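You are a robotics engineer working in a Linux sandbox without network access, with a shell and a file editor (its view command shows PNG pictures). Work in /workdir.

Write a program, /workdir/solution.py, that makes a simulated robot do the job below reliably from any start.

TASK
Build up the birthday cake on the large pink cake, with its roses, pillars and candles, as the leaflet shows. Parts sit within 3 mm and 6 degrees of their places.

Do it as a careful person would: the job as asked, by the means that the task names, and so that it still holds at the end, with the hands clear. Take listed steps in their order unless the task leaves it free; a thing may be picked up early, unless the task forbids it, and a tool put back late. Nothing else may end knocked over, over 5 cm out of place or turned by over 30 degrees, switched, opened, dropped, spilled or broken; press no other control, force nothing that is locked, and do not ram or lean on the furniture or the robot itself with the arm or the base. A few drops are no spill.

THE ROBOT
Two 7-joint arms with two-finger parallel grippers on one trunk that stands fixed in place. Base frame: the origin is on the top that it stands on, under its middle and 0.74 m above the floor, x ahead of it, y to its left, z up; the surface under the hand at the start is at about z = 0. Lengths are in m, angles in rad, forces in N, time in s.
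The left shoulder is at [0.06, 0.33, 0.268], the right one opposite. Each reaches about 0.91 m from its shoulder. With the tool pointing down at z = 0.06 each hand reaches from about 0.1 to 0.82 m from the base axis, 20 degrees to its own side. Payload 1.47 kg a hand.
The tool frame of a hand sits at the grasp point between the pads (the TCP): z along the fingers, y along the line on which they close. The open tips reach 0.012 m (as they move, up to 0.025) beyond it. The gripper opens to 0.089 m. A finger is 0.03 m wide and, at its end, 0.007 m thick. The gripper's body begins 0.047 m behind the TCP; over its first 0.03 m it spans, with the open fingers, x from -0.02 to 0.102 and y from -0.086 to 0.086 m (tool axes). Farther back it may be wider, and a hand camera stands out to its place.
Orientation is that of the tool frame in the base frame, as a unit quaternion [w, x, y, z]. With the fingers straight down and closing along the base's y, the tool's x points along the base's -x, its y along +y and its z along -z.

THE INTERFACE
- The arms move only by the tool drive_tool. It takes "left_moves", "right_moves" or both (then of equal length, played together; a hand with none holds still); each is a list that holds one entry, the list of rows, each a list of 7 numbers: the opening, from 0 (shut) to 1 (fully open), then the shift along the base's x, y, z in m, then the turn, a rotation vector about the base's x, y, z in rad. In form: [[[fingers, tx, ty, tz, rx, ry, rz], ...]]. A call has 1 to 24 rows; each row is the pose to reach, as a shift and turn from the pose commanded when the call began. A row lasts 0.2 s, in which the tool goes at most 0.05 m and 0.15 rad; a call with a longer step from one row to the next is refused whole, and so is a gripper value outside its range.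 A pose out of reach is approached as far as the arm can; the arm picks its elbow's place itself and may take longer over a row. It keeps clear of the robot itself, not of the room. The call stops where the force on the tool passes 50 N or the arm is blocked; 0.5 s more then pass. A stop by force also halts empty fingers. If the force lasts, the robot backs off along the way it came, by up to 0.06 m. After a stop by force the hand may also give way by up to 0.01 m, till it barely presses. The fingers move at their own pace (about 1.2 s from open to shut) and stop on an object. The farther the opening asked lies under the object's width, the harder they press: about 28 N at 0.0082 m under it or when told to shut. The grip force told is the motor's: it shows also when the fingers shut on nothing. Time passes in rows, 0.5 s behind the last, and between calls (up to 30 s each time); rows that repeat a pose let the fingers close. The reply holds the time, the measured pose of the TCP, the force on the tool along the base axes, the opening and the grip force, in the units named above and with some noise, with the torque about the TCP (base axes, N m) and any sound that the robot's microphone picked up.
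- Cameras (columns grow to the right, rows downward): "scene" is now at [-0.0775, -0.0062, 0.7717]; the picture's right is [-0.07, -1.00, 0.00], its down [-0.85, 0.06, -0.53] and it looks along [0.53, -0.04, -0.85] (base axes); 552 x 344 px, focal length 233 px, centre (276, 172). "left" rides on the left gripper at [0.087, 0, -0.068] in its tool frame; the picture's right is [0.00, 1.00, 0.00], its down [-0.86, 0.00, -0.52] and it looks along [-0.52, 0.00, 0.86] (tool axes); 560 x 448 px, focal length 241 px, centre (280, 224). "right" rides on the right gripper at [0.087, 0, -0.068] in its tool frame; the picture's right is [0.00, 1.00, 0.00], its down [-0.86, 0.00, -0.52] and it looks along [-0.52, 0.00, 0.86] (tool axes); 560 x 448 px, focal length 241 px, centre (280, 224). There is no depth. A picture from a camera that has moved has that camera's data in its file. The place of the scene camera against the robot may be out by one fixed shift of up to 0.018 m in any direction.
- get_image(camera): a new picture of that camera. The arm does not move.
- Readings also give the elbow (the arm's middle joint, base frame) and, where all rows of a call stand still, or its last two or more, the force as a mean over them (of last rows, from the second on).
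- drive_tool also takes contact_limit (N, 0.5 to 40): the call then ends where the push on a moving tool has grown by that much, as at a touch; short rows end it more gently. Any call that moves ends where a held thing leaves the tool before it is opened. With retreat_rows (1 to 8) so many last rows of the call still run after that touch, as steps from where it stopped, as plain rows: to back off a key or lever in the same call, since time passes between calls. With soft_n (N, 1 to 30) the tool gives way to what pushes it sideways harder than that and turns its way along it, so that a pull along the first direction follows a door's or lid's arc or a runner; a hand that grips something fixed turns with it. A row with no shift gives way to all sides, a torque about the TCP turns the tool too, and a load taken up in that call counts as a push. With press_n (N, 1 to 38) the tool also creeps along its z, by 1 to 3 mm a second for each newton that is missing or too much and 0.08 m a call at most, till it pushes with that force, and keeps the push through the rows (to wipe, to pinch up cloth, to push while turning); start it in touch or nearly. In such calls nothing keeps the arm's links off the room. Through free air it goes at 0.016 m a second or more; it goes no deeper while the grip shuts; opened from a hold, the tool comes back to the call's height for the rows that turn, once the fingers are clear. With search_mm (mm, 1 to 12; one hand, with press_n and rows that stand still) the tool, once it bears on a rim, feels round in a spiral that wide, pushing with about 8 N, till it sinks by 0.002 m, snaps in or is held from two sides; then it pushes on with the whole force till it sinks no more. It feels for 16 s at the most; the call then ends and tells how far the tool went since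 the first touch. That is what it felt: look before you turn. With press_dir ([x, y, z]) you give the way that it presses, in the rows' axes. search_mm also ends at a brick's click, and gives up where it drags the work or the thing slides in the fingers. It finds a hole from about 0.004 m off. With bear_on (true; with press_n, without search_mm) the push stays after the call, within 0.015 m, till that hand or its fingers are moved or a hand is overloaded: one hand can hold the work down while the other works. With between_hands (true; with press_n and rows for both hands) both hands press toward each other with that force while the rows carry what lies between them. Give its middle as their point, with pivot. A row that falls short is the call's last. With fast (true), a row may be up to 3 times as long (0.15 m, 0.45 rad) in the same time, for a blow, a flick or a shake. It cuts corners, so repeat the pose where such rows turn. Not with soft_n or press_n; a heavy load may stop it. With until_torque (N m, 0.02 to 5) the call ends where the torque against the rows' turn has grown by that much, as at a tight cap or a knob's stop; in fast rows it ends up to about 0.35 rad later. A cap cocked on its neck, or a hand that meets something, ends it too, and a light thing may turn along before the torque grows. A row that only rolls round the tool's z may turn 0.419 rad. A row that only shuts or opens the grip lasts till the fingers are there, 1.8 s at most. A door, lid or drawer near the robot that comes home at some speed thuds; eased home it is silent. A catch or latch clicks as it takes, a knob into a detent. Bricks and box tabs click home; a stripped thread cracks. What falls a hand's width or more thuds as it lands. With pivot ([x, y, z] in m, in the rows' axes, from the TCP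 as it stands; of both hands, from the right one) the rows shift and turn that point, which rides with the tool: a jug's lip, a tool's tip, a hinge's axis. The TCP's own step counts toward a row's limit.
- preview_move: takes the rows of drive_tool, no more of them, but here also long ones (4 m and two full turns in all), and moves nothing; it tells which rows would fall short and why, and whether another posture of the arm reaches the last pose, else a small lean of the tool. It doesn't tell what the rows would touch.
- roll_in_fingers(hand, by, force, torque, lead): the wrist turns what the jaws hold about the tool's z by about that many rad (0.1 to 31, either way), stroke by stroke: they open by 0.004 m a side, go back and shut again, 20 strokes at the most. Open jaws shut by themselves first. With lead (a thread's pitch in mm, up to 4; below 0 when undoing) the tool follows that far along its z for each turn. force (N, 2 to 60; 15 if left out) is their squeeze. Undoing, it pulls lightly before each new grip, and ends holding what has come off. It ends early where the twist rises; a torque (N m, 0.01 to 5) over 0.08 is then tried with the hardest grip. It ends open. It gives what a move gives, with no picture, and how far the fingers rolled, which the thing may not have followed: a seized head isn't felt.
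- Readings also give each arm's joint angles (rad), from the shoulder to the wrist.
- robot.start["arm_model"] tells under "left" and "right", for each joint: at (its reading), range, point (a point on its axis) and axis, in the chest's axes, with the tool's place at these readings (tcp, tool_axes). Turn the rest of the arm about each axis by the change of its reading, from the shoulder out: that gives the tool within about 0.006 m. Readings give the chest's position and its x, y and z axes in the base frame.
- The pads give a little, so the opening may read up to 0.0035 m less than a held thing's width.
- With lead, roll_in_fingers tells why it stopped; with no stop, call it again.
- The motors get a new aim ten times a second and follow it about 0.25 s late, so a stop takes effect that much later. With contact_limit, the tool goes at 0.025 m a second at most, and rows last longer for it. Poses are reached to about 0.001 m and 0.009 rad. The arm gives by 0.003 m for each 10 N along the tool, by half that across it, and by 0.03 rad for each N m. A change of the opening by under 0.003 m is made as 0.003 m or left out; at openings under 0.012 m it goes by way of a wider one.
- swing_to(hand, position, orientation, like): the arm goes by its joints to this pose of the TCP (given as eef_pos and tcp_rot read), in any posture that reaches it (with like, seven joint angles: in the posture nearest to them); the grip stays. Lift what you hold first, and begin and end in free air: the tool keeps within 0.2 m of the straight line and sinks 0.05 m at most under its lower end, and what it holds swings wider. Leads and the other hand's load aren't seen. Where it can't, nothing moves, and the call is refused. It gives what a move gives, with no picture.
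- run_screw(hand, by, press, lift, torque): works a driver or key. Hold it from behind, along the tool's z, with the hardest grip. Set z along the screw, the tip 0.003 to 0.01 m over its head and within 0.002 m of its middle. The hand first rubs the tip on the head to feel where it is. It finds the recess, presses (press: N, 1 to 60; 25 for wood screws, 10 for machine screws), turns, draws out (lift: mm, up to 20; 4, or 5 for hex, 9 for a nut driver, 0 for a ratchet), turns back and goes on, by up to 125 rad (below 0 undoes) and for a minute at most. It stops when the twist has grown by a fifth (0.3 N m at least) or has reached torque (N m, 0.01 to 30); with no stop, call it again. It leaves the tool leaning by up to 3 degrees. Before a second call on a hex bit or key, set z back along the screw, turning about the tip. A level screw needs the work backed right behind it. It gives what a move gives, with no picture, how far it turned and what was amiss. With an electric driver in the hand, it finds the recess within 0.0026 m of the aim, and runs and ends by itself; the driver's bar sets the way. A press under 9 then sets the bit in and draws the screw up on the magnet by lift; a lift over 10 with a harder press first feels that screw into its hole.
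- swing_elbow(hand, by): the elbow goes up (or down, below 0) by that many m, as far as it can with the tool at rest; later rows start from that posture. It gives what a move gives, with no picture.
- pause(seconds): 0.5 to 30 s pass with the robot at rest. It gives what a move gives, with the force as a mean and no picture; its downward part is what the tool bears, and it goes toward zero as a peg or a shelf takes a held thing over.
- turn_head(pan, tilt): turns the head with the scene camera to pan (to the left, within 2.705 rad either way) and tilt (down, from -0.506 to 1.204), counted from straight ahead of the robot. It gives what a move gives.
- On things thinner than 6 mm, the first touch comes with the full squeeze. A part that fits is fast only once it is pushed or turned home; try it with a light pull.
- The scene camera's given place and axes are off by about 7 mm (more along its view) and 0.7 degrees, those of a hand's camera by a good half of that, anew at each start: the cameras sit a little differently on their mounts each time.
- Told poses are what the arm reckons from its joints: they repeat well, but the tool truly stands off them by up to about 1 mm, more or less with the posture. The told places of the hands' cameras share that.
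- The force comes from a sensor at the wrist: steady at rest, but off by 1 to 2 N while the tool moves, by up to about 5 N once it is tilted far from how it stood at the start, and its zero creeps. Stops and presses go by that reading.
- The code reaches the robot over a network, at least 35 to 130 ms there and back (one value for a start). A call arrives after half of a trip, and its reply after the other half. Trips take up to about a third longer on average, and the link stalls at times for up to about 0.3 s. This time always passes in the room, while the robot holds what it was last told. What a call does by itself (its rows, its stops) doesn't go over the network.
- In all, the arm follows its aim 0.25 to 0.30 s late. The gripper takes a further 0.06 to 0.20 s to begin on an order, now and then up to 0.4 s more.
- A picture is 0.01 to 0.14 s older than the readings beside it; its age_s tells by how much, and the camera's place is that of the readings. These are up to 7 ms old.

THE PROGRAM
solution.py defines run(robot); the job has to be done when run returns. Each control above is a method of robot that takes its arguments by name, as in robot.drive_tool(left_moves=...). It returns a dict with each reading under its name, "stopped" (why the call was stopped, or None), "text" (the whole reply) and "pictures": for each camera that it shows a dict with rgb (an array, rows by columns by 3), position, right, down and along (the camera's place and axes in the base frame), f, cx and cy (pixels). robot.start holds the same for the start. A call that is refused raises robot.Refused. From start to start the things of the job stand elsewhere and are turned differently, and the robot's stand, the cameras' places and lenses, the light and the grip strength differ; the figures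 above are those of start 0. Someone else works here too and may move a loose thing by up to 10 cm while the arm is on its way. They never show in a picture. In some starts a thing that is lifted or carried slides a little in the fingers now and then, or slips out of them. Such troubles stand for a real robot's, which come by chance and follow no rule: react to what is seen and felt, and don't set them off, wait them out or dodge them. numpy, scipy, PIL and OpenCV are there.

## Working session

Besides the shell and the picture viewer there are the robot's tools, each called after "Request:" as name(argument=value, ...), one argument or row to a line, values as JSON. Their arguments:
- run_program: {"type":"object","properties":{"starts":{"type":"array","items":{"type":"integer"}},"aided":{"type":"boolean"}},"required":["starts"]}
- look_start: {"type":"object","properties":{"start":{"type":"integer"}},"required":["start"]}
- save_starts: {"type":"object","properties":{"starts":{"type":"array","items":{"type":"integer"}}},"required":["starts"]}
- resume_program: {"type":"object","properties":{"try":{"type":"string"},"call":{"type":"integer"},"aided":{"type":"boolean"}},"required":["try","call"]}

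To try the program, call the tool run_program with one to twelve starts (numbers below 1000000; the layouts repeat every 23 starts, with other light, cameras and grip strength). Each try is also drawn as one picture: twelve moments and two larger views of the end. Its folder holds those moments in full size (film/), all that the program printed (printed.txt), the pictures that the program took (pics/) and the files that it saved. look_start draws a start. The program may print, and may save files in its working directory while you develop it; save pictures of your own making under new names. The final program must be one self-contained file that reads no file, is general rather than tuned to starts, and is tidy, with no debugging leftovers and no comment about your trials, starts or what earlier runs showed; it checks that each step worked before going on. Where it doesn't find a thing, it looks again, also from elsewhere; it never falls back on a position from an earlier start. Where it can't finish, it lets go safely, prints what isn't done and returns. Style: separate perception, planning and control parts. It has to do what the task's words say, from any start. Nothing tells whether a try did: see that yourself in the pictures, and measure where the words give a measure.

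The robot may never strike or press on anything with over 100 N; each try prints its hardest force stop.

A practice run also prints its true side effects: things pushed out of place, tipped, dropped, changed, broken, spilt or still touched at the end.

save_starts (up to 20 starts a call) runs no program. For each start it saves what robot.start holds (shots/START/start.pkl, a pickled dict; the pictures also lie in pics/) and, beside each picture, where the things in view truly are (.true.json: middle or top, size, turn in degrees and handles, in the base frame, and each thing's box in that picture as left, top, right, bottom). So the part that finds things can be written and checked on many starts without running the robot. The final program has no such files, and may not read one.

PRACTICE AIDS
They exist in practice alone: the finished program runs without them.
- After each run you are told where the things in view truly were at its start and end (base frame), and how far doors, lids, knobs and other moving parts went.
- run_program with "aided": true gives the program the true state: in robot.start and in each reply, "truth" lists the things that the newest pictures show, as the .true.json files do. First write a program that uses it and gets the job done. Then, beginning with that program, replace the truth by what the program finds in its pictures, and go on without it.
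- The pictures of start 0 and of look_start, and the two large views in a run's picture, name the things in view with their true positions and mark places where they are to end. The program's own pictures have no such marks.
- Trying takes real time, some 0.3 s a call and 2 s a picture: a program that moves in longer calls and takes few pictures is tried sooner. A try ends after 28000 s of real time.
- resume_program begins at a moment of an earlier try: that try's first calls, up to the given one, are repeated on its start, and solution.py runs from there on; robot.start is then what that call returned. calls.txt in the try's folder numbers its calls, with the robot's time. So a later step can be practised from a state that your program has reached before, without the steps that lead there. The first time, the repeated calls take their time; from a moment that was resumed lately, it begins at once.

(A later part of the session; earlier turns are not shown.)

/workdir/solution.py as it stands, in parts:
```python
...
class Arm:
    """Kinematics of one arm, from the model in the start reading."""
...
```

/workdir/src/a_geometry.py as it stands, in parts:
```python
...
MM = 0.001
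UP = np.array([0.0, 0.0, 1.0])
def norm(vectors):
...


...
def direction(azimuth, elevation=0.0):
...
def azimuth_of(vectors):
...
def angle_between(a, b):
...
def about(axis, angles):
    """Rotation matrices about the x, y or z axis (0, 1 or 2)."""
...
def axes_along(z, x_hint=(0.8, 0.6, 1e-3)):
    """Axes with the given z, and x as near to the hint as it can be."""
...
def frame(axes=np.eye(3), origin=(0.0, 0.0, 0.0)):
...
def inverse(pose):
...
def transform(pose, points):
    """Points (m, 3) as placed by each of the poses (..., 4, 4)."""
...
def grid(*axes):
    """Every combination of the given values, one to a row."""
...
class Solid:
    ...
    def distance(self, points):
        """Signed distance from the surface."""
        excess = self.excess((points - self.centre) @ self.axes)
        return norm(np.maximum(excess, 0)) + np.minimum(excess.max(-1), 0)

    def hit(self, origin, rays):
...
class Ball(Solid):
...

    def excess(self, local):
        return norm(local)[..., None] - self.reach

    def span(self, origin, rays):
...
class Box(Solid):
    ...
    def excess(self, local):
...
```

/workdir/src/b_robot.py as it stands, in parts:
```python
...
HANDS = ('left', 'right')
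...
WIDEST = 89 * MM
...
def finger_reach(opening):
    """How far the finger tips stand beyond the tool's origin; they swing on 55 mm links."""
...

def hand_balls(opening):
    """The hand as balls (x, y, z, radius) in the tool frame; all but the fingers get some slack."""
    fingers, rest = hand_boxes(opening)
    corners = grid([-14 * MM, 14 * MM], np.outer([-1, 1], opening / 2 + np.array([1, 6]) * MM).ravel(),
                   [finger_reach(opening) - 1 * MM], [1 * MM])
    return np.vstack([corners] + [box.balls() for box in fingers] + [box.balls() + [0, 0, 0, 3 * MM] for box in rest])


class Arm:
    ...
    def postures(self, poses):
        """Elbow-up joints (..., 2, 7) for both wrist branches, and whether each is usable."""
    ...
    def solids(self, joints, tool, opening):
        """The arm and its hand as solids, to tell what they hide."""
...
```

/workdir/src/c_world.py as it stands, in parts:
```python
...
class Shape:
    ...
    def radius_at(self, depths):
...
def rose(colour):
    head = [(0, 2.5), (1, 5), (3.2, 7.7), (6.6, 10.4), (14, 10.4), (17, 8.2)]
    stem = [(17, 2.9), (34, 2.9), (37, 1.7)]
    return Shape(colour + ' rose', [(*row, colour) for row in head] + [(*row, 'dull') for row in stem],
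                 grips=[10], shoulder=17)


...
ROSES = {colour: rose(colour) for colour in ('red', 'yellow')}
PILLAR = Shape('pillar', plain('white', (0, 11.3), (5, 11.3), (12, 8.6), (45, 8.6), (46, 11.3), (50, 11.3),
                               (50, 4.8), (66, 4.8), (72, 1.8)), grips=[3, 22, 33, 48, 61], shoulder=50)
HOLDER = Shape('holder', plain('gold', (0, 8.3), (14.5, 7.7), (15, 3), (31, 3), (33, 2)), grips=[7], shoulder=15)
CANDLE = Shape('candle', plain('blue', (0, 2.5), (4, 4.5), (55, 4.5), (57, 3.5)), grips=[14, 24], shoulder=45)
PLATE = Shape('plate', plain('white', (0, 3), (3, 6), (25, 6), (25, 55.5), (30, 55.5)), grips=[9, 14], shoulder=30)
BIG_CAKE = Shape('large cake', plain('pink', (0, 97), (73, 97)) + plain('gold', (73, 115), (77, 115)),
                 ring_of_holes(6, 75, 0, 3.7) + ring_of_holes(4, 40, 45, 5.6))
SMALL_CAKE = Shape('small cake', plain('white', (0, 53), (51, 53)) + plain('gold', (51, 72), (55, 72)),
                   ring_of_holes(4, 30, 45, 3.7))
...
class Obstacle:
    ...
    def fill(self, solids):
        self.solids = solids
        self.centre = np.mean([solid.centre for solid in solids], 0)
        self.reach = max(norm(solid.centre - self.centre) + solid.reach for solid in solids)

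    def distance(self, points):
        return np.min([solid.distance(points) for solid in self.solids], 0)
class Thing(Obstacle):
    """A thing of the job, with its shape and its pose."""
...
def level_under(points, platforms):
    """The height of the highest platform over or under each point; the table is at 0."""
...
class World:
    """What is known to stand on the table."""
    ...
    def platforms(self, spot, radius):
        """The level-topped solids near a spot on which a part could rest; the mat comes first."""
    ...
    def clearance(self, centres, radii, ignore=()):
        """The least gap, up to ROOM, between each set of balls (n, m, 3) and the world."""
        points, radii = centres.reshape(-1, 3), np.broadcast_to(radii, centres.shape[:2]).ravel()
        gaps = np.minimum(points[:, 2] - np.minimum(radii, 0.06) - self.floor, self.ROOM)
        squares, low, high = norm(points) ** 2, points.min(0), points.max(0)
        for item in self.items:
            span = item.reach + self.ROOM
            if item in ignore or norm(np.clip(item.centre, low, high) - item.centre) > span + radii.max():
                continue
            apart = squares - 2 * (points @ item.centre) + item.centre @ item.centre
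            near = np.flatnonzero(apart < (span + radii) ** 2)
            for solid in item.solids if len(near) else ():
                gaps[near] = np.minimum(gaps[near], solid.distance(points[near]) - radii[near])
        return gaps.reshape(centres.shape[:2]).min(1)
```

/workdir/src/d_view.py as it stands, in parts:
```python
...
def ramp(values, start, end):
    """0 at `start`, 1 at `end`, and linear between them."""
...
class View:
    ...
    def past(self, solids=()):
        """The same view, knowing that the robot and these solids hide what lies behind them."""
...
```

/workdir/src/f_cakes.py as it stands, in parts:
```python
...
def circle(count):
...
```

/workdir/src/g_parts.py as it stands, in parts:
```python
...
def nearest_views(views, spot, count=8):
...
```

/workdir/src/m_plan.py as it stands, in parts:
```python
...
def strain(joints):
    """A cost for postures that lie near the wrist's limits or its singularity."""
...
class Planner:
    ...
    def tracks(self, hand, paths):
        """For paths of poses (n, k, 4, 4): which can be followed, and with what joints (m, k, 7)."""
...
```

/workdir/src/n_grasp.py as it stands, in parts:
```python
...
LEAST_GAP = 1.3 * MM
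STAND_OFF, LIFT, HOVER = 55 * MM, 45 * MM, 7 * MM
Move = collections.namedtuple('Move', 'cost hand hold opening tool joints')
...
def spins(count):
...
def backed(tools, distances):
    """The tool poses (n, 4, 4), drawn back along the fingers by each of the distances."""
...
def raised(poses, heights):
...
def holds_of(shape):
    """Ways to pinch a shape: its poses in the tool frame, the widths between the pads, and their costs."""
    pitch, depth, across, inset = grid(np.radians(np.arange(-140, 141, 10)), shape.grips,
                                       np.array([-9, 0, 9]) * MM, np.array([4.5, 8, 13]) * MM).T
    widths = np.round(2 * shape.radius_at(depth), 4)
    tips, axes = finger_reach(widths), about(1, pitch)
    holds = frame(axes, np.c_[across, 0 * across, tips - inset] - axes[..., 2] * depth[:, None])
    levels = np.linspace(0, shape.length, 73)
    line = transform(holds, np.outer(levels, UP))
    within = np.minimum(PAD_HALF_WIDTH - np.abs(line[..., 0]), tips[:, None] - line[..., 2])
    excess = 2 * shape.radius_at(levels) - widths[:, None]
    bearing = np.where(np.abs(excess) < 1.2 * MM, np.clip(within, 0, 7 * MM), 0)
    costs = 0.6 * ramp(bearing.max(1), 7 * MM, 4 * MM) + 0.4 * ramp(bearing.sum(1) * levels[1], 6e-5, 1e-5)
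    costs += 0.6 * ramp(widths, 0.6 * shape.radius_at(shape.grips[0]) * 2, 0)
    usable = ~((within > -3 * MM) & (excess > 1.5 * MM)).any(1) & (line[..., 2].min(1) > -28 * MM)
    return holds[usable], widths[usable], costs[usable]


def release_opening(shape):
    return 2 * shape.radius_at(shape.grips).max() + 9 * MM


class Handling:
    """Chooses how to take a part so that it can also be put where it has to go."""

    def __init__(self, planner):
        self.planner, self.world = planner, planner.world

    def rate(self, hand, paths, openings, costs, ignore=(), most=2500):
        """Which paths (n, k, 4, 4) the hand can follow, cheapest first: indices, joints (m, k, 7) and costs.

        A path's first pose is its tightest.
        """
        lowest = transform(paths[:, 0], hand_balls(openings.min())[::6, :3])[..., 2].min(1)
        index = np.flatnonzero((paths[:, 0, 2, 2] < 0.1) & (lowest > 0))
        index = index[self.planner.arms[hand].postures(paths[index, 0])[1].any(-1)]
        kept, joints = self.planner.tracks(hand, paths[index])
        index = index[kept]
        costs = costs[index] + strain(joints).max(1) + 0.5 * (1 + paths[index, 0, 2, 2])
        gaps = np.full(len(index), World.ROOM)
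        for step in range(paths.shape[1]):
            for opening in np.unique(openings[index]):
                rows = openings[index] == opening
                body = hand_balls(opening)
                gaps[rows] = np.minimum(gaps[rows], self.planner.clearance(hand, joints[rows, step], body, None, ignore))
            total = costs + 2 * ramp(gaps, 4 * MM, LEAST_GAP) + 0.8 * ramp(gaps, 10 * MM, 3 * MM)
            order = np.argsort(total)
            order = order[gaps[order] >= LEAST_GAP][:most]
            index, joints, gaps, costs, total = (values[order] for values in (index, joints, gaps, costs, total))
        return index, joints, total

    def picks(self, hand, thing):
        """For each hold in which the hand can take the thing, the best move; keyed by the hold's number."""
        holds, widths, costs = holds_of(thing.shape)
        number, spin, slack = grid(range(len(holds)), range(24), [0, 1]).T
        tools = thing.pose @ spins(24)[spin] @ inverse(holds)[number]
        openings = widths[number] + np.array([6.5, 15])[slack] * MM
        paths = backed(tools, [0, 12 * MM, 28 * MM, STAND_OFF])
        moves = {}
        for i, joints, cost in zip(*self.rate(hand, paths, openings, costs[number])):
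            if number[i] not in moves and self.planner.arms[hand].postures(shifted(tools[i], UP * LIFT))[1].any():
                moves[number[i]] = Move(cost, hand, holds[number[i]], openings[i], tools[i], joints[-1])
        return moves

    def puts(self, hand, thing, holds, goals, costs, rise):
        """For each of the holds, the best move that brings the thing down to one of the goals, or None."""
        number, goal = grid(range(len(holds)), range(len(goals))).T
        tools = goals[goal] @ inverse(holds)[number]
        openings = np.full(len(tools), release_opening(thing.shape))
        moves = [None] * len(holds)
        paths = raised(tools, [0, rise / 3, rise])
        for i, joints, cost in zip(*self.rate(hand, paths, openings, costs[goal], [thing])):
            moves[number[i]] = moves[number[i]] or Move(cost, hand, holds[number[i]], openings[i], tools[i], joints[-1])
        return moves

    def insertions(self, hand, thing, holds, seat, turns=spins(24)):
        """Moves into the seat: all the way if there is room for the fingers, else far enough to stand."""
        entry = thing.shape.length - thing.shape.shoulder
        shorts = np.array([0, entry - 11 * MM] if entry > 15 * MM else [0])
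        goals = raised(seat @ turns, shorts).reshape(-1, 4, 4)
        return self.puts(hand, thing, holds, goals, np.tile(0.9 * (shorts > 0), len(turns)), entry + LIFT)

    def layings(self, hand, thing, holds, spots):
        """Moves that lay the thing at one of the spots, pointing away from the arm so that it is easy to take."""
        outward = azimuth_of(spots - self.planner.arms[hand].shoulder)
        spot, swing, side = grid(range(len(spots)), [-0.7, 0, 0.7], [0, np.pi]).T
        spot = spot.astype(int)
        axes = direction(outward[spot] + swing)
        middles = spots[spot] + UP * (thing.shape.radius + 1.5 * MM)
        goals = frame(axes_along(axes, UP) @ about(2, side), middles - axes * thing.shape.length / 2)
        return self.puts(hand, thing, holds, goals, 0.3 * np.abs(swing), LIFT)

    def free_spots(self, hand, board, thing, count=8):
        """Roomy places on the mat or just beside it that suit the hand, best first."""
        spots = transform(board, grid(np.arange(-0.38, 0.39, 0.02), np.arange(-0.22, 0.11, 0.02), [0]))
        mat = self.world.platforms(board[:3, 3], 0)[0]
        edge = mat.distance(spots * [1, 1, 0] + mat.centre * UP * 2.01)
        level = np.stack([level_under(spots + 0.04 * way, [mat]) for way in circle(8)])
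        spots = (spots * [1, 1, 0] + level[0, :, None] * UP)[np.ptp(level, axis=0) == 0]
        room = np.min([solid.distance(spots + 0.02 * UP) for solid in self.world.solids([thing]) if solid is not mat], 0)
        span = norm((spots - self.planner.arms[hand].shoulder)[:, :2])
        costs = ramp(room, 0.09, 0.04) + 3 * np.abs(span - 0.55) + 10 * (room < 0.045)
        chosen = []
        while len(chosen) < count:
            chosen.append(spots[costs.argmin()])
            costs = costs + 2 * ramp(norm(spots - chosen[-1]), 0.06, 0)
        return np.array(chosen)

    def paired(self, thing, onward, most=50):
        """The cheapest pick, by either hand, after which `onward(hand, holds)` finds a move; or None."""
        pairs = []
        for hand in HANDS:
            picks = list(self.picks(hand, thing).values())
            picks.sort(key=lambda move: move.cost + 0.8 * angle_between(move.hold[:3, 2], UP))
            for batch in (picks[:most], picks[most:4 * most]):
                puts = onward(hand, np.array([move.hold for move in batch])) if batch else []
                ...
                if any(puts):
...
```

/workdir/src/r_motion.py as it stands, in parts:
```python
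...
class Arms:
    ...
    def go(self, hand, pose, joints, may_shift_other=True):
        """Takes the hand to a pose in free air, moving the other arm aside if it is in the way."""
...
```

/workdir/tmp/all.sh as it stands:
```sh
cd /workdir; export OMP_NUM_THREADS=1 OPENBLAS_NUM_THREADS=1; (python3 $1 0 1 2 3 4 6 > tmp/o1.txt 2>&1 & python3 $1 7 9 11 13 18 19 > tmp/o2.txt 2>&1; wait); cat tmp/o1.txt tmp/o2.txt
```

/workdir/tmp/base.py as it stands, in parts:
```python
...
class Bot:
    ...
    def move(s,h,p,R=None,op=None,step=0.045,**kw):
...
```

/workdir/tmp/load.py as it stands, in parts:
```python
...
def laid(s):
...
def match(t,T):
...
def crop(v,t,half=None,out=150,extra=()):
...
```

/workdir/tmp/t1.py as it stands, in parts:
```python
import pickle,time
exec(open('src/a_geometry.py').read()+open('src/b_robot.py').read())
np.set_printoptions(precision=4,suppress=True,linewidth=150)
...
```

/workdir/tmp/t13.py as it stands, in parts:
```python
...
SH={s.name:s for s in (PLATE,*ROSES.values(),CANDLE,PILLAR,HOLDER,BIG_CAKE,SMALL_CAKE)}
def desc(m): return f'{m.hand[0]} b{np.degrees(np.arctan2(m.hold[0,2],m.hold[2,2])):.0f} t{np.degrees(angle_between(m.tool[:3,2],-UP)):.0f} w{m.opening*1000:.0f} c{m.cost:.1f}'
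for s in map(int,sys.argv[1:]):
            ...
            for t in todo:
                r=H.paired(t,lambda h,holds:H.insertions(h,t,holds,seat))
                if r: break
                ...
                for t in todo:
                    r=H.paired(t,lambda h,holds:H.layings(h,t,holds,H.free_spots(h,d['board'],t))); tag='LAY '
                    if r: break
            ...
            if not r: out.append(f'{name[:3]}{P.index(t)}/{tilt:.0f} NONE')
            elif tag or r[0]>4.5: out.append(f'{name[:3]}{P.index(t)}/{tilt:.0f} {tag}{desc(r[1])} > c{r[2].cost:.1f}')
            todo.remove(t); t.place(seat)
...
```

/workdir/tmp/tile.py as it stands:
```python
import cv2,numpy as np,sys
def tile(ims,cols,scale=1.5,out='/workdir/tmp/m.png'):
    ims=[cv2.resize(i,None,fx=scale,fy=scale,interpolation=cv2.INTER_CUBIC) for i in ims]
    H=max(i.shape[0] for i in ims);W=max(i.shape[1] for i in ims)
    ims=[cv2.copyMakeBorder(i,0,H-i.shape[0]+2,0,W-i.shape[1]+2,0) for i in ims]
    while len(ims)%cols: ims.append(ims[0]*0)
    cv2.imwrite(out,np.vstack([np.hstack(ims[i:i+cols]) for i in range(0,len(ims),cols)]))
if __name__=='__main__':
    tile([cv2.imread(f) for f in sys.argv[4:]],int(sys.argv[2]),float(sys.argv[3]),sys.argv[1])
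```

```bash
cd /workdir; python3 - <<'EOF'
import re
p='src/a_geometry.py'; s=open(p).read()
s=s.replace('''        excess = self.excess((points - self.centre) @ self.axes)
        return norm(np.maximum(excess, 0)) + np.minimum(excess.max(-1), 0)
''','''        excess = self.excess(*np.tensordot(self.axes, points - self.centre, (0, -1)))
        outside = np.sqrt(sum(np.maximum(part, 0) ** 2 for part in excess))
        return outside + np.minimum(functools.reduce(np.maximum, excess), 0)
''')
s=s.replace('''    def excess(self, local):
        return norm(local)[..., None] - self.reach
''','''    def excess(self, x, y, z):
        return [np.sqrt(x * x + y * y + z * z) - self.reach]
''')
s=s.replace('''    def excess(self, local):
        return np.abs(local) - self.half
''','''    def excess(self, *local):
        return [np.abs(value) - half for value, half in zip(local, self.half)]
''')
s=s.replace('''    def excess(self, local):
        return np.stack([norm(local[..., :2]) - self.radius, np.abs(local[..., 2]) - self.half], -1)
''','''    def excess(self, x, y, z):
        return [np.sqrt(x * x + y * y) - self.radius, np.abs(z) - self.half]
''')
open(p,'w').write(s)

p='src/c_world.py'; s=open(p).read()
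s=s.replace('''        squares, low, high = norm(points) ** 2, points.min(0), points.max(0)
        for item in self.items:
            span = item.reach + self.ROOM
            if item in ignore or norm(np.clip(item.centre, low, high) - item.centre) > span + radii.max():
                continue
            apart = squares - 2 * (points @ item.centre) + item.centre @ item.centre
            near = np.flatnonzero(apart < (span + radii) ** 2)
            for solid in item.solids if len(near) else ():
                gaps[near] = np.minimum(gaps[near], solid.distance(points[near]) - radii[near])
        return gaps.reshape(centres.shape[:2]).min(1)
''','''        bottoms = points[:, 2] - radii - self.ROOM
        for item in self.items:
            if item in ignore:
                continue
            low = np.flatnonzero(bottoms < item.summit)
            near = low[norm(points[low] - item.centre) < item.reach + self.ROOM + radii[low]]
            if len(near):
                gaps[near] = np.minimum(gaps[near], item.distance(points[near]) - radii[near])
        return gaps.reshape(centres.shape[:2]).min(1)
''')
s=s.replace('''        self.reach = max(norm(solid.centre - self.centre) + solid.reach for solid in solids)
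''','''        self.reach = max(norm(solid.centre - self.centre) + solid.reach for solid in solids)
        self.summit = max(1 - solid.distance(solid.centre * [1, 1, 0] + 100 * UP) + 99 for solid in solids) + 2 * MM
''')
s=s.replace("max(1 - solid.distance(solid.centre * [1, 1, 0] + 100 * UP) + 99 for solid in solids) + 2 * MM","max(99 - solid.distance(solid.centre * [1, 1, 0] + 99 * UP) for solid in solids)")
open(p,'w').write(s)
EOF
export OMP_NUM_THREADS=1 OPENBLAS_NUM_THREADS=1; cat > tmp/t14.py <<'EOF'
exec(open('/workdir/tmp/load.py').read())
SH={s.name:s for s in (PLATE,*ROSES.values(),CANDLE,PILLAR,HOLDER,BIG_CAKE,SMALL_CAKE)}
ims=[]
for s,i in ((1,3),(9,13),(9,12),(9,14)):
    d=laid(s); P=[Thing(SH[n],p) for n,p in pickle.load(open(f'tmp/parts{s}.pkl','rb'))][2:21]; t=P[i]
    print(s,i,t.name,t.middle,t.axis,match(t,d['truth'])[1:], transform(inverse(d['board']),t.middle[None]))
    V=nearest_views([v.past() for v in d['hand']],t.middle,4)
    ims+=[crop(v,t,half=45,out=240) for v in V]
cv2.imwrite('tmp/m.png',np.vstack([np.hstack(ims[i:i+4]) for i in range(0,len(ims),4)]))
EOF
python3 tmp/t14.py
```

```text
1 3 red rose [ 0.7116 -0.2986  0.0217] [0. 0. 1.] (array([ 0.0006,  0.0004, -0.0001]), np.float64(0.0)) [[-0.3715 -0.0144  0.0103]]
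9 13 pillar [ 0.7574 -0.2103  0.0259] [-0.7905  0.5791 -0.1994] (array([-0.0007,  0.0019,  0.0031]), np.float64(-11.500507745618336)) [[-0.3344  0.0805  0.0061]]
9 12 pillar [ 0.6448 -0.0694  0.0239] [-0.5025 -0.8608  0.0802] (array([0.0003, 0.0009, 0.0027]), np.float64(4.602907597009178)) [[-0.1552  0.1011  0.0081]]
9 14 pillar [ 0.7044 -0.1543  0.0274] [ 0.673  -0.707   0.2173] (array([-0.0006,  0.0004,  0.0083]), np.float64(12.550944739448681)) [[-0.2573  0.0829  0.0046]]
```

View /workdir/tmp/m.png

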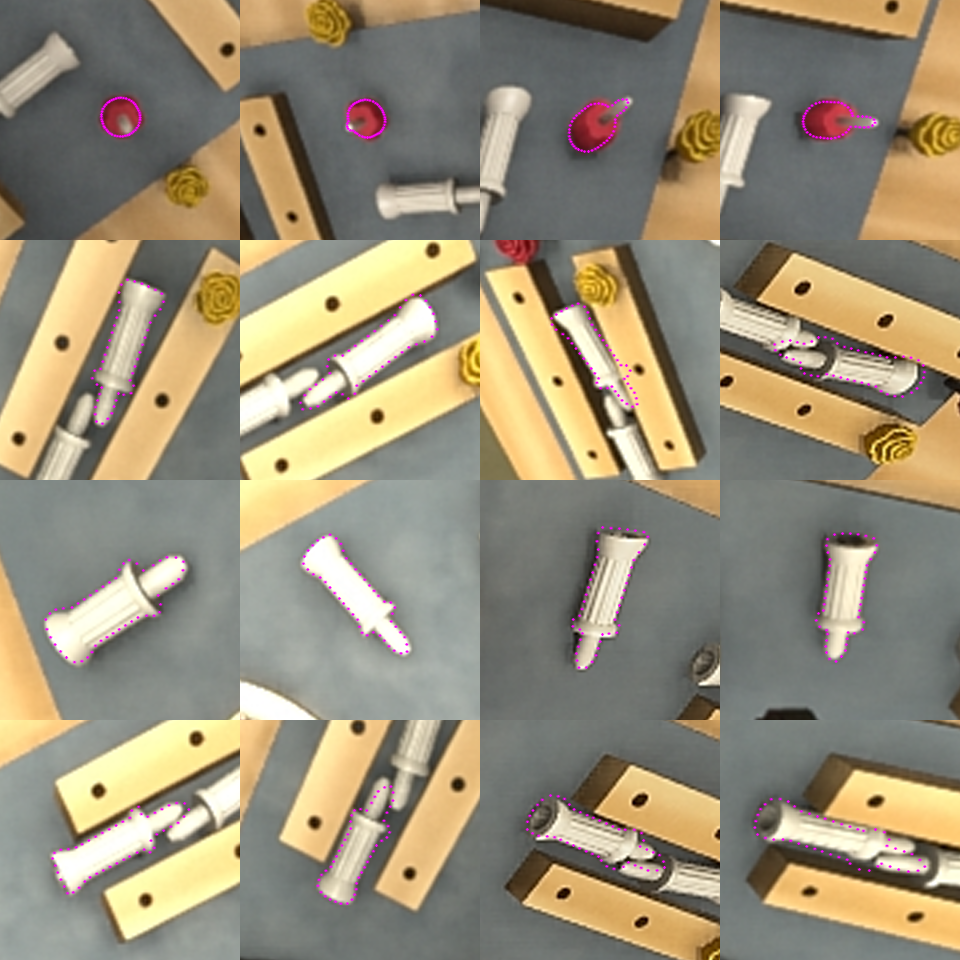

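```bash
cd /workdir; python3 - <<'EOF'
p='src/n_grasp.py'; s=open(p).read()
a=s.index('class Handling:')
s=s[:a]+'''class Handling:
    """Chooses how to take a part so that it can also be put where it has to go."""

    def __init__(self, planner):
        self.planner, self.world = planner, planner.world

    def rate(self, hand, paths, openings, ignore):
        """Which paths (n, k, 4, 4) the hand can follow: indices, joints (m, k, 7), and costs for want of room.

        A path's first pose is its tightest.
        """
        index, gaps = np.arange(len(paths)), np.full(len(paths), World.ROOM)
        for step in range(paths.shape[1]):
            for opening in np.unique(openings[index]):
                rows, body = index[openings[index] == opening], hand_balls(opening)
                room = self.world.clearance(transform(paths[rows, step], body[:, :3]), body[:, 3], ignore)
                gaps[rows] = np.minimum(gaps[rows], room)
            index = index[gaps[index] >= LEAST_GAP]
        kept, joints = self.planner.tracks(hand, paths[index])
        index = index[kept]
        if len(index):
            room = self.planner.clearance(hand, joints[:, 0], hand_balls(WIDEST)[-40:], None, ignore)
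            index, joints = index[room > 4 * MM], joints[room > 4 * MM]
        tightness = 2 * ramp(gaps[index], 4 * MM, LEAST_GAP) + 0.8 * ramp(gaps[index], 10 * MM, 3 * MM)
        return index, joints, tightness + strain(joints).max(1, initial=0)

    def cheapest(self, hand, holds, number, paths, openings, costs, count, ignore=()):
        """Up to `count` moves in different holds, cheapest first; path i is made in hold number[i]."""
        tools = paths[:, 0]
        costs = costs + 0.5 * (1 + tools[:, 2, 2])
        lowest = transform(tools, hand_balls(openings.min())[::12, :3])[..., 2].min(1)
        order = np.flatnonzero((tools[:, 2, 2] < 0.1) & (lowest > 0))
        order, best = order[np.argsort(costs[order])], {}
        for batch in np.split(order, range(300, len(order), 300)) if len(order) else ():
            if len(best) >= count and costs[batch[0]] + 0.5 > sorted(move.cost for move in best.values())[count - 1]:
                break
            batch = batch[self.planner.arms[hand].postures(tools[batch])[1].any(-1)]
            for i, joints, extra in zip(*self.rate(hand, paths[batch], openings[batch], ignore)):
                i = batch[i]
                if number[i] not in best or costs[i] + extra < best[number[i]].cost:
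                    best[number[i]] = Move(costs[i] + extra, hand, holds[number[i]], openings[i], tools[i], joints[-1])
        return sorted(best.values(), key=lambda move: move.cost)[:count]

    def picks(self, hand, thing, holds, widths, costs, count):
        """The cheapest moves that take the thing in one of the holds."""
        number, spin, slack = grid(range(len(holds)), range(24), [0, 1]).T
        tools = thing.pose @ spins(24)[spin] @ inverse(holds)[number]
        paths = np.concatenate([backed(tools, [0, 12 * MM, 28 * MM]), raised(tools, [LIFT]), backed(tools, [STAND_OFF])], 1)
        openings = widths[number] + np.array([6.5, 15])[slack] * MM
        return self.cheapest(hand, holds, number, paths, openings, costs[number] + 0.4 * (1 - slack), count)

    def put(self, hand, thing, holds, hold_costs, goals, costs, rise):
        """The cheapest move that brings the thing down to one of the goals in one of the holds, or None."""
        number, goal = grid(range(len(holds)), range(len(goals))).T
        paths = raised(goals[goal] @ inverse(holds)[number], [0, rise / 3, rise])
        openings = np.full(len(paths), release_opening(thing.shape))
        moves = self.cheapest(hand, holds, number, paths, openings, hold_costs[number] + costs[goal], 1, [thing])
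        return moves[0] if moves else None

    def insertion(self, hand, thing, holds, hold_costs, seat, turns=spins(24)):
        """A move into the seat: all the way if there is room for the fingers, else far enough to stand."""
        entry = thing.shape.length - thing.shape.shoulder
        shorts = np.array([0, entry - 11 * MM] if entry > 15 * MM else [0])
        goals = raised(seat @ turns, shorts).reshape(-1, 4, 4)
        return self.put(hand, thing, holds, hold_costs, goals, np.tile(0.9 * (shorts > 0), len(turns)), entry + LIFT)

    def laying(self, hand, thing, holds, hold_costs, spots):
        """A move that lays the thing at one of the spots, pointing away from the arm so that it is easy to take."""
        outward = azimuth_of(spots - self.planner.arms[hand].shoulder)
        spot, swing, side = grid(range(len(spots)), [-0.7, 0, 0.7], [0, np.pi]).T
        spot = spot.astype(int)
        axes = direction(outward[spot] + swing)
        middles = spots[spot] + UP * (thing.shape.radius + 1.5 * MM)
        goals = frame(axes_along(axes, UP) @ about(2, side), middles - axes * thing.shape.length / 2)
        return self.put(hand, thing, holds, hold_costs, goals, 0.3 * np.abs(swing), LIFT)

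    def free_spots(self, hand, board, thing, count=8):
        """Roomy places on the mat or just beside it that suit the hand, best first."""
        spots = transform(board, grid(np.arange(-0.38, 0.39, 0.02), np.arange(-0.22, 0.11, 0.02), [0]))
        mat = self.world.platforms(board[:3, 3], 0)[0]
        level = np.stack([level_under(spots + 0.04 * way, [mat]) for way in circle(8)])
        spots = (spots * [1, 1, 0] + level[0, :, None] * UP)[np.ptp(level, axis=0) == 0]
        room = np.min([solid.distance(spots + 0.02 * UP) for solid in self.world.solids([thing]) if solid is not mat], 0)
        span = norm((spots - self.planner.arms[hand].shoulder)[:, :2])
        costs = ramp(room, 0.09, 0.04) + 3 * np.abs(span - 0.55) + 10 * (room < 0.045)
        chosen = []
        while len(chosen) < count:
            chosen.append(spots[costs.argmin()])
            costs = costs + 2 * ramp(norm(spots - chosen[-1]), 0.06, 0)
        return np.array(chosen)

    def paired(self, thing, onward, inserting):
        """The cheapest pick, by either hand, and the put that `onward(hand, holds, costs)` finds for it; or None."""
        holds, widths, costs = holds_of(thing.shape)
        pitches = angle_between(holds[:, :3, 2], UP)
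        apt = pitches < (1.65 if inserting else np.inf)
        costs = costs + 0.5 * (pitches if inserting else np.abs(pitches - np.pi / 2))
        for count in (25, len(holds)):
            pairs = []
            for hand in HANDS:
                picks = self.picks(hand, thing, holds[apt], widths[apt], costs[apt], count)
                put = picks and onward(hand, np.array([pick.hold for pick in picks]), np.array([pick.cost for pick in picks]))
                pairs += [(pick, put) for pick in picks if put and (pick.hold == put.hold).all()]
            if pairs:
                return min(pairs, key=lambda pair: pair[1].cost)
        return None


'''
s=s.replace("np.arange(-140, 141, 10)","np.arange(-170, 181, 10)")
open(p,'w').write(s)
p='src/b_robot.py'; s=open(p).read()
s=s.replace('''def hand_balls(opening):''','''@functools.lru_cache(64)
def hand_balls(opening):''')
open(p,'w').write(s)
p='src/c_world.py'; s=open(p).read()
s=s.replace("grips=[10], shoulder=17","grips=[10, 29], shoulder=17").replace("grips=[7], shoulder=15","grips=[7, 26], shoulder=15")
open(p,'w').write(s)
p='tmp/t13.py'; s=open(p).read()
s=s.replace("H.paired(t,lambda h,holds:H.insertions(h,t,holds,seat))","H.paired(t,lambda h,holds,c:H.insertion(h,t,holds,c,seat),True)")
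s=s.replace("H.paired(t,lambda h,holds:H.layings(h,t,holds,H.free_spots(h,d['board'],t)))","H.paired(t,lambda h,holds,c:H.laying(h,t,holds,c,H.free_spots(h,d['board'],t)),False)")
s=s.replace("elif tag or r[0]>4.5","elif tag or r[1].cost>4.0").replace("{desc(r[1])} > c{r[2].cost:.1f}","{desc(r[0])} > c{r[1].cost:.1f}")
open(p,'w').write(s)
EOF
time bash tmp/all.sh tmp/t13.py
```

```text
0 17s 
1 15s red3/180 LAY r b130 t50 w21 c3.7 > c4.6 | pil11/90 r b-90 t15 w29 c4.0 > c5.7
2 47s red3/90 NONE | pil14/90 NONE | pil13/90 NONE
3 18s pil11/90 r b-50 t40 w24 c3.3 > c4.0
4 29s yel5/90 LAY l b90 t0 w36 c1.0 > c1.3 | yel6/180 LAY l b130 t50 w21 c4.0 > c4.7 | hol15/46 l b-90 t44 w22 c4.2 > c6.8
6 17s red3/90 LAY r b90 t0 w36 c1.0 > c1.3 | hol15/90 LAY l b-80 t10 w31 c2.1 > c3.6
7 32s hol17/90 LAY l b90 t0 w31 c1.2 > c1.7 | hol15/180 NONE
9 19s pil13/78 NONE
11 20s pil11/90 l b-50 t40 w24 c3.4 > c4.7 | pil14/90 l b90 t15 w38 c4.0 > c4.5
13 26s yel5/65 LAY r b110 t47 w27 c3.6 > c4.0 | yel6/109 LAY r b-110 t3 w36 c1.6 > c3.7 | pil11/105 LAY r b90 t19 w25 c0.8 > c1.4
18 32s yel6/66 LAY r b70 t11 w36 c2.8 > c3.5 | pil11/104 LAY r b-110 t6 w32 c1.3 > c3.2 | pil13/90 NONE | hol15/180 NONE
19 19s red3/90 l b-80 t10 w36 c2.7 > c4.0
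real	2m29.919s
user	4m52.584s
sys	0m0.388s
```

```bash
cd /workdir; export OMP_NUM_THREADS=1; cat > tmp/t14.py <<'EOF'
exec(open('/workdir/tmp/load.py').read())
SH={s.name:s for s in (PLATE,*ROSES.values(),CANDLE,PILLAR,HOLDER,BIG_CAKE,SMALL_CAKE)}
ims=[]
for a in sys.argv[1:]:
    s,i=map(int,a.split(':'))
    d=laid(s); P=[Thing(SH[n],p) for n,p in pickle.load(open(f'tmp/parts{s}.pkl','rb'))][2:21]; t=P[i]
    A={h:Arm(d['start'],h) for h in HANDS}
    print(s,i,t.name,t.middle,t.axis,match(t,d['truth'])[1:], transform(inverse(d['board']),t.middle[None]),[round(norm((t.middle-A[h].shoulder)[:2]),2) for h in HANDS], 'leaf',d['world'].items[2].distance(t.middle).round(3))
    V=nearest_views([v.past() for v in d['hand']],t.middle,2)
    ims+=[crop(v,t,half=80,out=240) for v in (V*2)[:2]]
cv2.imwrite('tmp/m.png',np.vstack([np.hstack(ims[i:i+4]) for i in range(0,len(ims),4)]))
EOF
python3 tmp/t14.py 2:3 2:13 2:14 7:15 18:13 18:15
```

```text
2 3 red rose [ 0.5887 -0.1678  0.0325] [ 0.404  -0.9148  0.    ] (array([ 0.0086, -0.0074,  0.0075]), np.float64(47.0)) [[-0.3132  0.0843 -0.0005]] [np.float64(0.73), np.float64(0.55)] leaf 0.275
2 13 pillar [ 0.4246 -0.1418  0.0218] [-0.0817 -0.9967  0.    ] (array([-0.0002, -0.0007,  0.0008]), np.float64(-1.0)) [[-0.2933 -0.0807  0.0102]] [np.float64(0.6), np.float64(0.41)] leaf 0.112
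2 14 pillar [ 0.3241 -0.0749  0.0117] [-0.0163  0.9999  0.    ] (array([ 0.001 , -0.0009,  0.0007]), np.float64(0.0)) [[-0.2301 -0.1834  0.0203]] [np.float64(0.48), np.float64(0.37)] leaf 0.015
7 15 holder [ 0.3545 -0.1902  0.0093] [0. 0. 1.] (array([ 0.0005,  0.0008, -0.0007]), np.float64(0.0)) [[-0.0306 -0.1921  0.0227]] [np.float64(0.6), np.float64(0.33)] leaf 0.258
18 13 pillar [ 0.5667 -0.3351  0.0218] [ 0.8586 -0.5126  0.    ] (array([-0.0006, -0.0007,  0.0008]), np.float64(0.0)) [[-0.287  -0.1424  0.0102]] [np.float64(0.84), np.float64(0.51)] leaf 0.054
18 15 holder [0.3899 0.3135 0.0096] [0. 0. 1.] (array([-0.0011,  0.0005, -0.0003]), np.float64(0.0)) [[0.2955 0.1932 0.0224]] [np.float64(0.33), np.float64(0.72)] leaf 0.562
```

View /workdir/tmp/m.png

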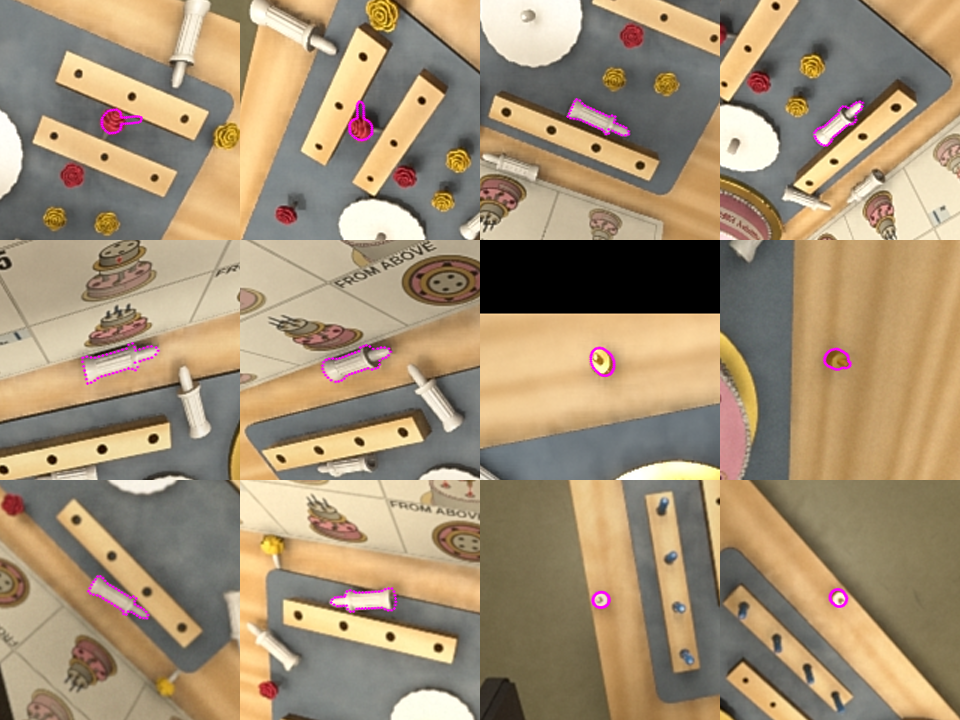

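```bash
cd /workdir; python3 - <<'EOF'
p='src/n_grasp.py'; s=open(p).read()
s=s.replace('''def release_opening(shape):
    return 2 * shape.radius_at(shape.grips).max() + 9 * MM
''','''def endwise_holds(shape):
    """The same for holds with one pad on either end, which serve to fetch a part out of a corner."""
    across, inset = grid(np.array([-10, -5, 0, 5, 10]) * MM, np.array([5, 8]) * MM).T
    origins = np.c_[across, np.full(len(inset), shape.length / 2), finger_reach(shape.length) - inset]
    return frame(about(0, np.pi / 2), origins), np.full(len(inset), shape.length), 1.5 + ramp(np.abs(across), 0, 15 * MM)


def release_opening(shape, holds):
    """How far the fingers open to leave a part in each of the holds."""
    endwise = np.abs(holds[..., 1, 2]) > 0.7
    return np.where(endwise, shape.length, 2 * shape.radius_at(shape.grips).max()) + 9 * MM
''')
s=s.replace("openings = np.full(len(paths), release_opening(thing.shape))","openings = release_opening(thing.shape, holds)[number]")
s=s.replace('''        spot, swing, side = grid(range(len(spots)), [-0.7, 0, 0.7], [0, np.pi]).T
        spot = spot.astype(int)
        axes = direction(outward[spot] + swing)
        middles = spots[spot] + UP * (thing.shape.radius + 1.5 * MM)
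        goals = frame(axes_along(axes, UP) @ about(2, side), middles - axes * thing.shape.length / 2)
        return self.put(hand, thing, holds, hold_costs, goals, 0.3 * np.abs(swing), LIFT)
''','''        spot, swing, slope, roll = grid(range(len(spots)), [-0.7, 0, 0.7], [0, 0.45], np.arange(4) * np.pi / 2).T
        spot, shape = spot.astype(int), thing.shape
        axes = direction(outward[spot] + swing, slope)
        lowest = (np.outer(np.sin(slope), shape.depths) - np.outer(np.cos(slope), shape.radii)).min(1)
        tops = spots[spot] - axes * [1, 1, 0] * shape.length / 2 + np.outer(1.5 * MM - lowest, UP)
        goals = frame(axes_along(axes, UP) @ about(2, roll), tops)
        return self.put(hand, thing, holds, hold_costs, goals, 0.3 * np.abs(swing) + slope, LIFT)
''')
s=s.replace('''        holds, widths, costs = holds_of(thing.shape)
        pitches''','''        holds, widths, costs = holds_of(thing.shape)
        if not inserting:
            holds, widths, costs = map(np.concatenate, zip(holds_of(thing.shape), endwise_holds(thing.shape)))
        pitches''')
s=s.replace("openings = widths[number] + np.array([6.5, 15])[slack] * MM","openings = np.minimum(widths[number] + np.array([6.5, 15])[slack] * MM, WIDEST)")
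open(p,'w').write(s)
p='tmp/t13.py'; s=open(p).read()
s=s.replace("b{np.degrees(np.arctan2(m.hold[0,2],m.hold[2,2])):.0f}","{\"E\" if abs(m.hold[1,2])>.7 else \"b\"}{np.degrees(np.arctan2(m.hold[0,2],m.hold[2,2])):.0f}")
open(p,'w').write(s)
EOF
time bash tmp/all.sh tmp/t13.py
```

```text
0 17s 
1 13s red3/180 LAY r b120 t60 w21 c1.4 > c1.9 | pil11/90 r b-90 t15 w29 c4.0 > c5.7
2 34s red3/90 NONE | pil13/90 LAY l E0 t15 w87 c3.3 > c3.3 | pil14/90 LAY r E0 t15 w87 c2.2 > c2.2
3 21s pil11/90 r b-50 t40 w24 c3.3 > c4.0
4 28s yel5/90 LAY l b90 t0 w36 c1.0 > c1.3 | yel6/180 LAY r b120 t60 w21 c1.4 > c1.9 | hol15/46 l b-90 t44 w22 c4.2 > c6.8
6 19s red3/90 LAY r b90 t0 w36 c1.0 > c1.3 | hol15/90 LAY l b-80 t10 w31 c2.1 > c3.4
7 26s hol15/180 LAY r b120 t60 w21 c1.4 > c1.8 | hol17/90 LAY l b110 t20 w21 c1.2 > c1.6
9 19s pil13/78 NONE
11 20s pil11/90 l b-50 t40 w24 c3.4 > c4.7 | pil14/90 l b90 t15 w38 c4.0 > c4.5
13 30s yel5/65 LAY r b110 t47 w27 c3.6 > c4.0 | yel6/109 LAY r b-110 t3 w36 c1.6 > c3.6 | pil11/105 LAY r b120 t19 w32 c0.8 > c1.3
18 34s yel6/66 LAY r b70 t11 w36 c2.8 > c3.5 | pil11/104 LAY r b-100 t4 w25 c0.8 > c2.0 | pil13/90 NONE | hol15/180 LAY r b140 t40 w21 c1.4 > c1.9
19 20s red3/90 l b-80 t10 w36 c2.7 > c4.0
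real	2m31.194s
user	4m44.419s
sys	0m0.465s
```

```bash
cd /workdir; for r in 006 007 008 009; do echo "== $r"; wc -l runs/${r}_start0/printed.txt; done; tail -n 32 runs/009_start0/printed.txt | cut -c1-200; grep -n -i "rose" runs/00[5-8]_start0/printed.txt | head -10 | cut -c1-160
```

```text
== 006
109 runs/006_start0/printed.txt
== 007
126 runs/007_start0/printed.txt
== 008
43 runs/008_start0/printed.txt
== 009
42 runs/009_start0/printed.txt
  rel [0.6621, -0.0741, 0.3074] [0.0, 0.2, -0.7] [-0.02, 0.0, 0.0] 0.0116 27.7 {}
move right [0.45  0.19  0.321] err [-1.   0.7 -0.4] 0.002 None [0.901, 0.843, 0.094, 0.531, -0.072, 1.77, 0.949]
move right [0.45  0.19  0.406] err [ -1.   -0.5 -79.6] 0.003 None [0.909, 0.901, 0.087, 0.407, -0.072, 1.834, 0.944]
move right [ 0.662 -0.074  0.25 ] err [-0.4  0.3  0.1] 0.003 None [0.396, 0.696, 0.01, 0.988, -0.005, 1.456, 0.403]
move right [ 0.662 -0.074  0.058] err [ 0.5 -0.3  0.7] 0.0 None [0.393, 0.819, 0.01, 1.337, -0.01, 0.984, 0.407]
grip 0.04 0.0396 0.0 None
  rel [0.6625, -0.0742, 0.3081] [0.0, 0.0, -0.1] [0.0, 0.0, 0.0] 0.0396 0.1 {}
swing right [ 0.99 -0.36 -0.    2.19  0.    1.31  0.21] got [0.956, -0.36, 0.031, 2.192, 0.01, 1.306, 0.199] err [-0.6  0.3  0. ] 0.004 None 2.7
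move right [ 0.264 -0.017  0.083] err [ 0.4 -0.7  0. ] 0.006 None [0.923, -0.054, 0.068, 2.574, 0.007, 0.628, 0.201]
move right [ 0.264 -0.017  0.054] err [ 0.1  0.6 -0.2] 0.002 None [0.92, 0.03, 0.073, 2.592, -0.003, 0.524, 0.211]
grip 0.0 0.0168 28.0 None
  rel [0.264, -0.0166, 0.0638] [-0.1, 0.0, 0.0] [0.0, -0.02, 0.0] 0.0168 27.7 {}
  rel [0.2639, -0.0164, 0.304] [-0.1, -0.2, 0.2] [0.03, -0.01, 0.0] 0.0168 27.8 {}
swing right [ 0.53 -0.09  0.    1.85  0.    1.38  2.1 ] got [0.494, -0.087, 0.038, 1.845, 0.002, 1.388, 2.1] err [-0.1 -0.4 -0.3] 0.006 None 3.2
move right [0.45  0.24  0.326] err [ -1.3 -49.4  -0.2] 0.008 None [0.904, 0.953, 0.152, 0.312, -0.131, 1.873, 2.525]
move right [ 0.45 -0.1   0.33] err [-0.3 -0.6 -0.6] 0.004 None [0.522, -0.094, 0.01, 1.854, 0.0, 1.381, 2.105]
swing right [ 0.99 -0.36 -0.    2.19  0.    1.31  0.21] got [0.979, -0.356, 0.01, 2.189, 0.003, 1.311, 0.202] err [ 0.2 -0.6 -0.1] 0.004 None 3.0
move right [ 0.264 -0.017  0.073] err [-1.1  0.3  0. ] 0.004 None [0.946, -0.031, 0.052, 2.587, -0.003, 0.585, 0.215]
move right [ 0.264 -0.017  0.055] err [ 0.4  0.5 -0.8] 0.003 None [0.941, 0.024, 0.052, 2.597, 0.0, 0.515, 0.208]
grip 0.035 0.0348 0.0 None
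  rel [0.2649, -0.0166, 0.2945] [-0.3, 0.0, 0.2] [-0.01, -0.05, 0.0] 0.0348 0.1 {}
move left [0.45 0.45 0.34] err [-1.   0.7 -0.1] 0.008 None [-0.705, 0.393, -0.147, 1.714, 1.021, 2.241, -2.351]
swing right [ 1.03  0.68 -0.    0.88  0.    1.59  0.24] got [0.993, 0.681, 0.066, 0.871, -0.04, 1.593, 0.258] err [ 0.  -0.1 -0.2] 0.004 None 2.4
move right [0.392 0.219 0.107] err [-0.3  0.1 -0.8] 0.004 None [1.007, 0.703, 0.028, 1.395, -0.023, 1.04, 0.255]
move right [0.392 0.219 0.078] err [0.3 0.5 1.5] 0.003 None [1.004, 0.744, 0.031, 1.403, -0.023, 0.997, 0.253]
grip 0.0 0.0088 28.1 None
  rel [0.3918, 0.2187, 0.0892] [-0.1, 0.2, 0.4] [-0.03, -0.02, 0.01] 0.0088 28.0 {}
  rel [0.3921, 0.219, 0.3292] [-0.2, 0.0, 0.5] [0.0, -0.04, 0.01] 0.0088 27.5 {}
swing right [ 0.53 -0.09  0.    1.85  0.    1.38  2.1 ] got [0.604, -0.089, -0.068, 1.848, -0.005, 1.384, 2.11] err [-0.2  0.1 -0.6] 0.003 None 3.1
move left [0.45 0.25 0.24] err [-0.3 -0.8 -0.2] 0.005 None [-0.499, 0.593, 0.061, 2.194, 1.318, 2.145, -2.745]
move right [0.45  0.24  0.326] err [ -0.5 -51.5  -0. ] 0.0 None [0.897, 0.925, 0.145, 0.363, -0.12, 1.857, 2.522]
move right [ 0.45 -0.1   0.33] err [0.1 0.3 0.5] 0.003 None [0.565, -0.089, -0.03, 1.845, -0.002, 1.386, 2.105]
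```

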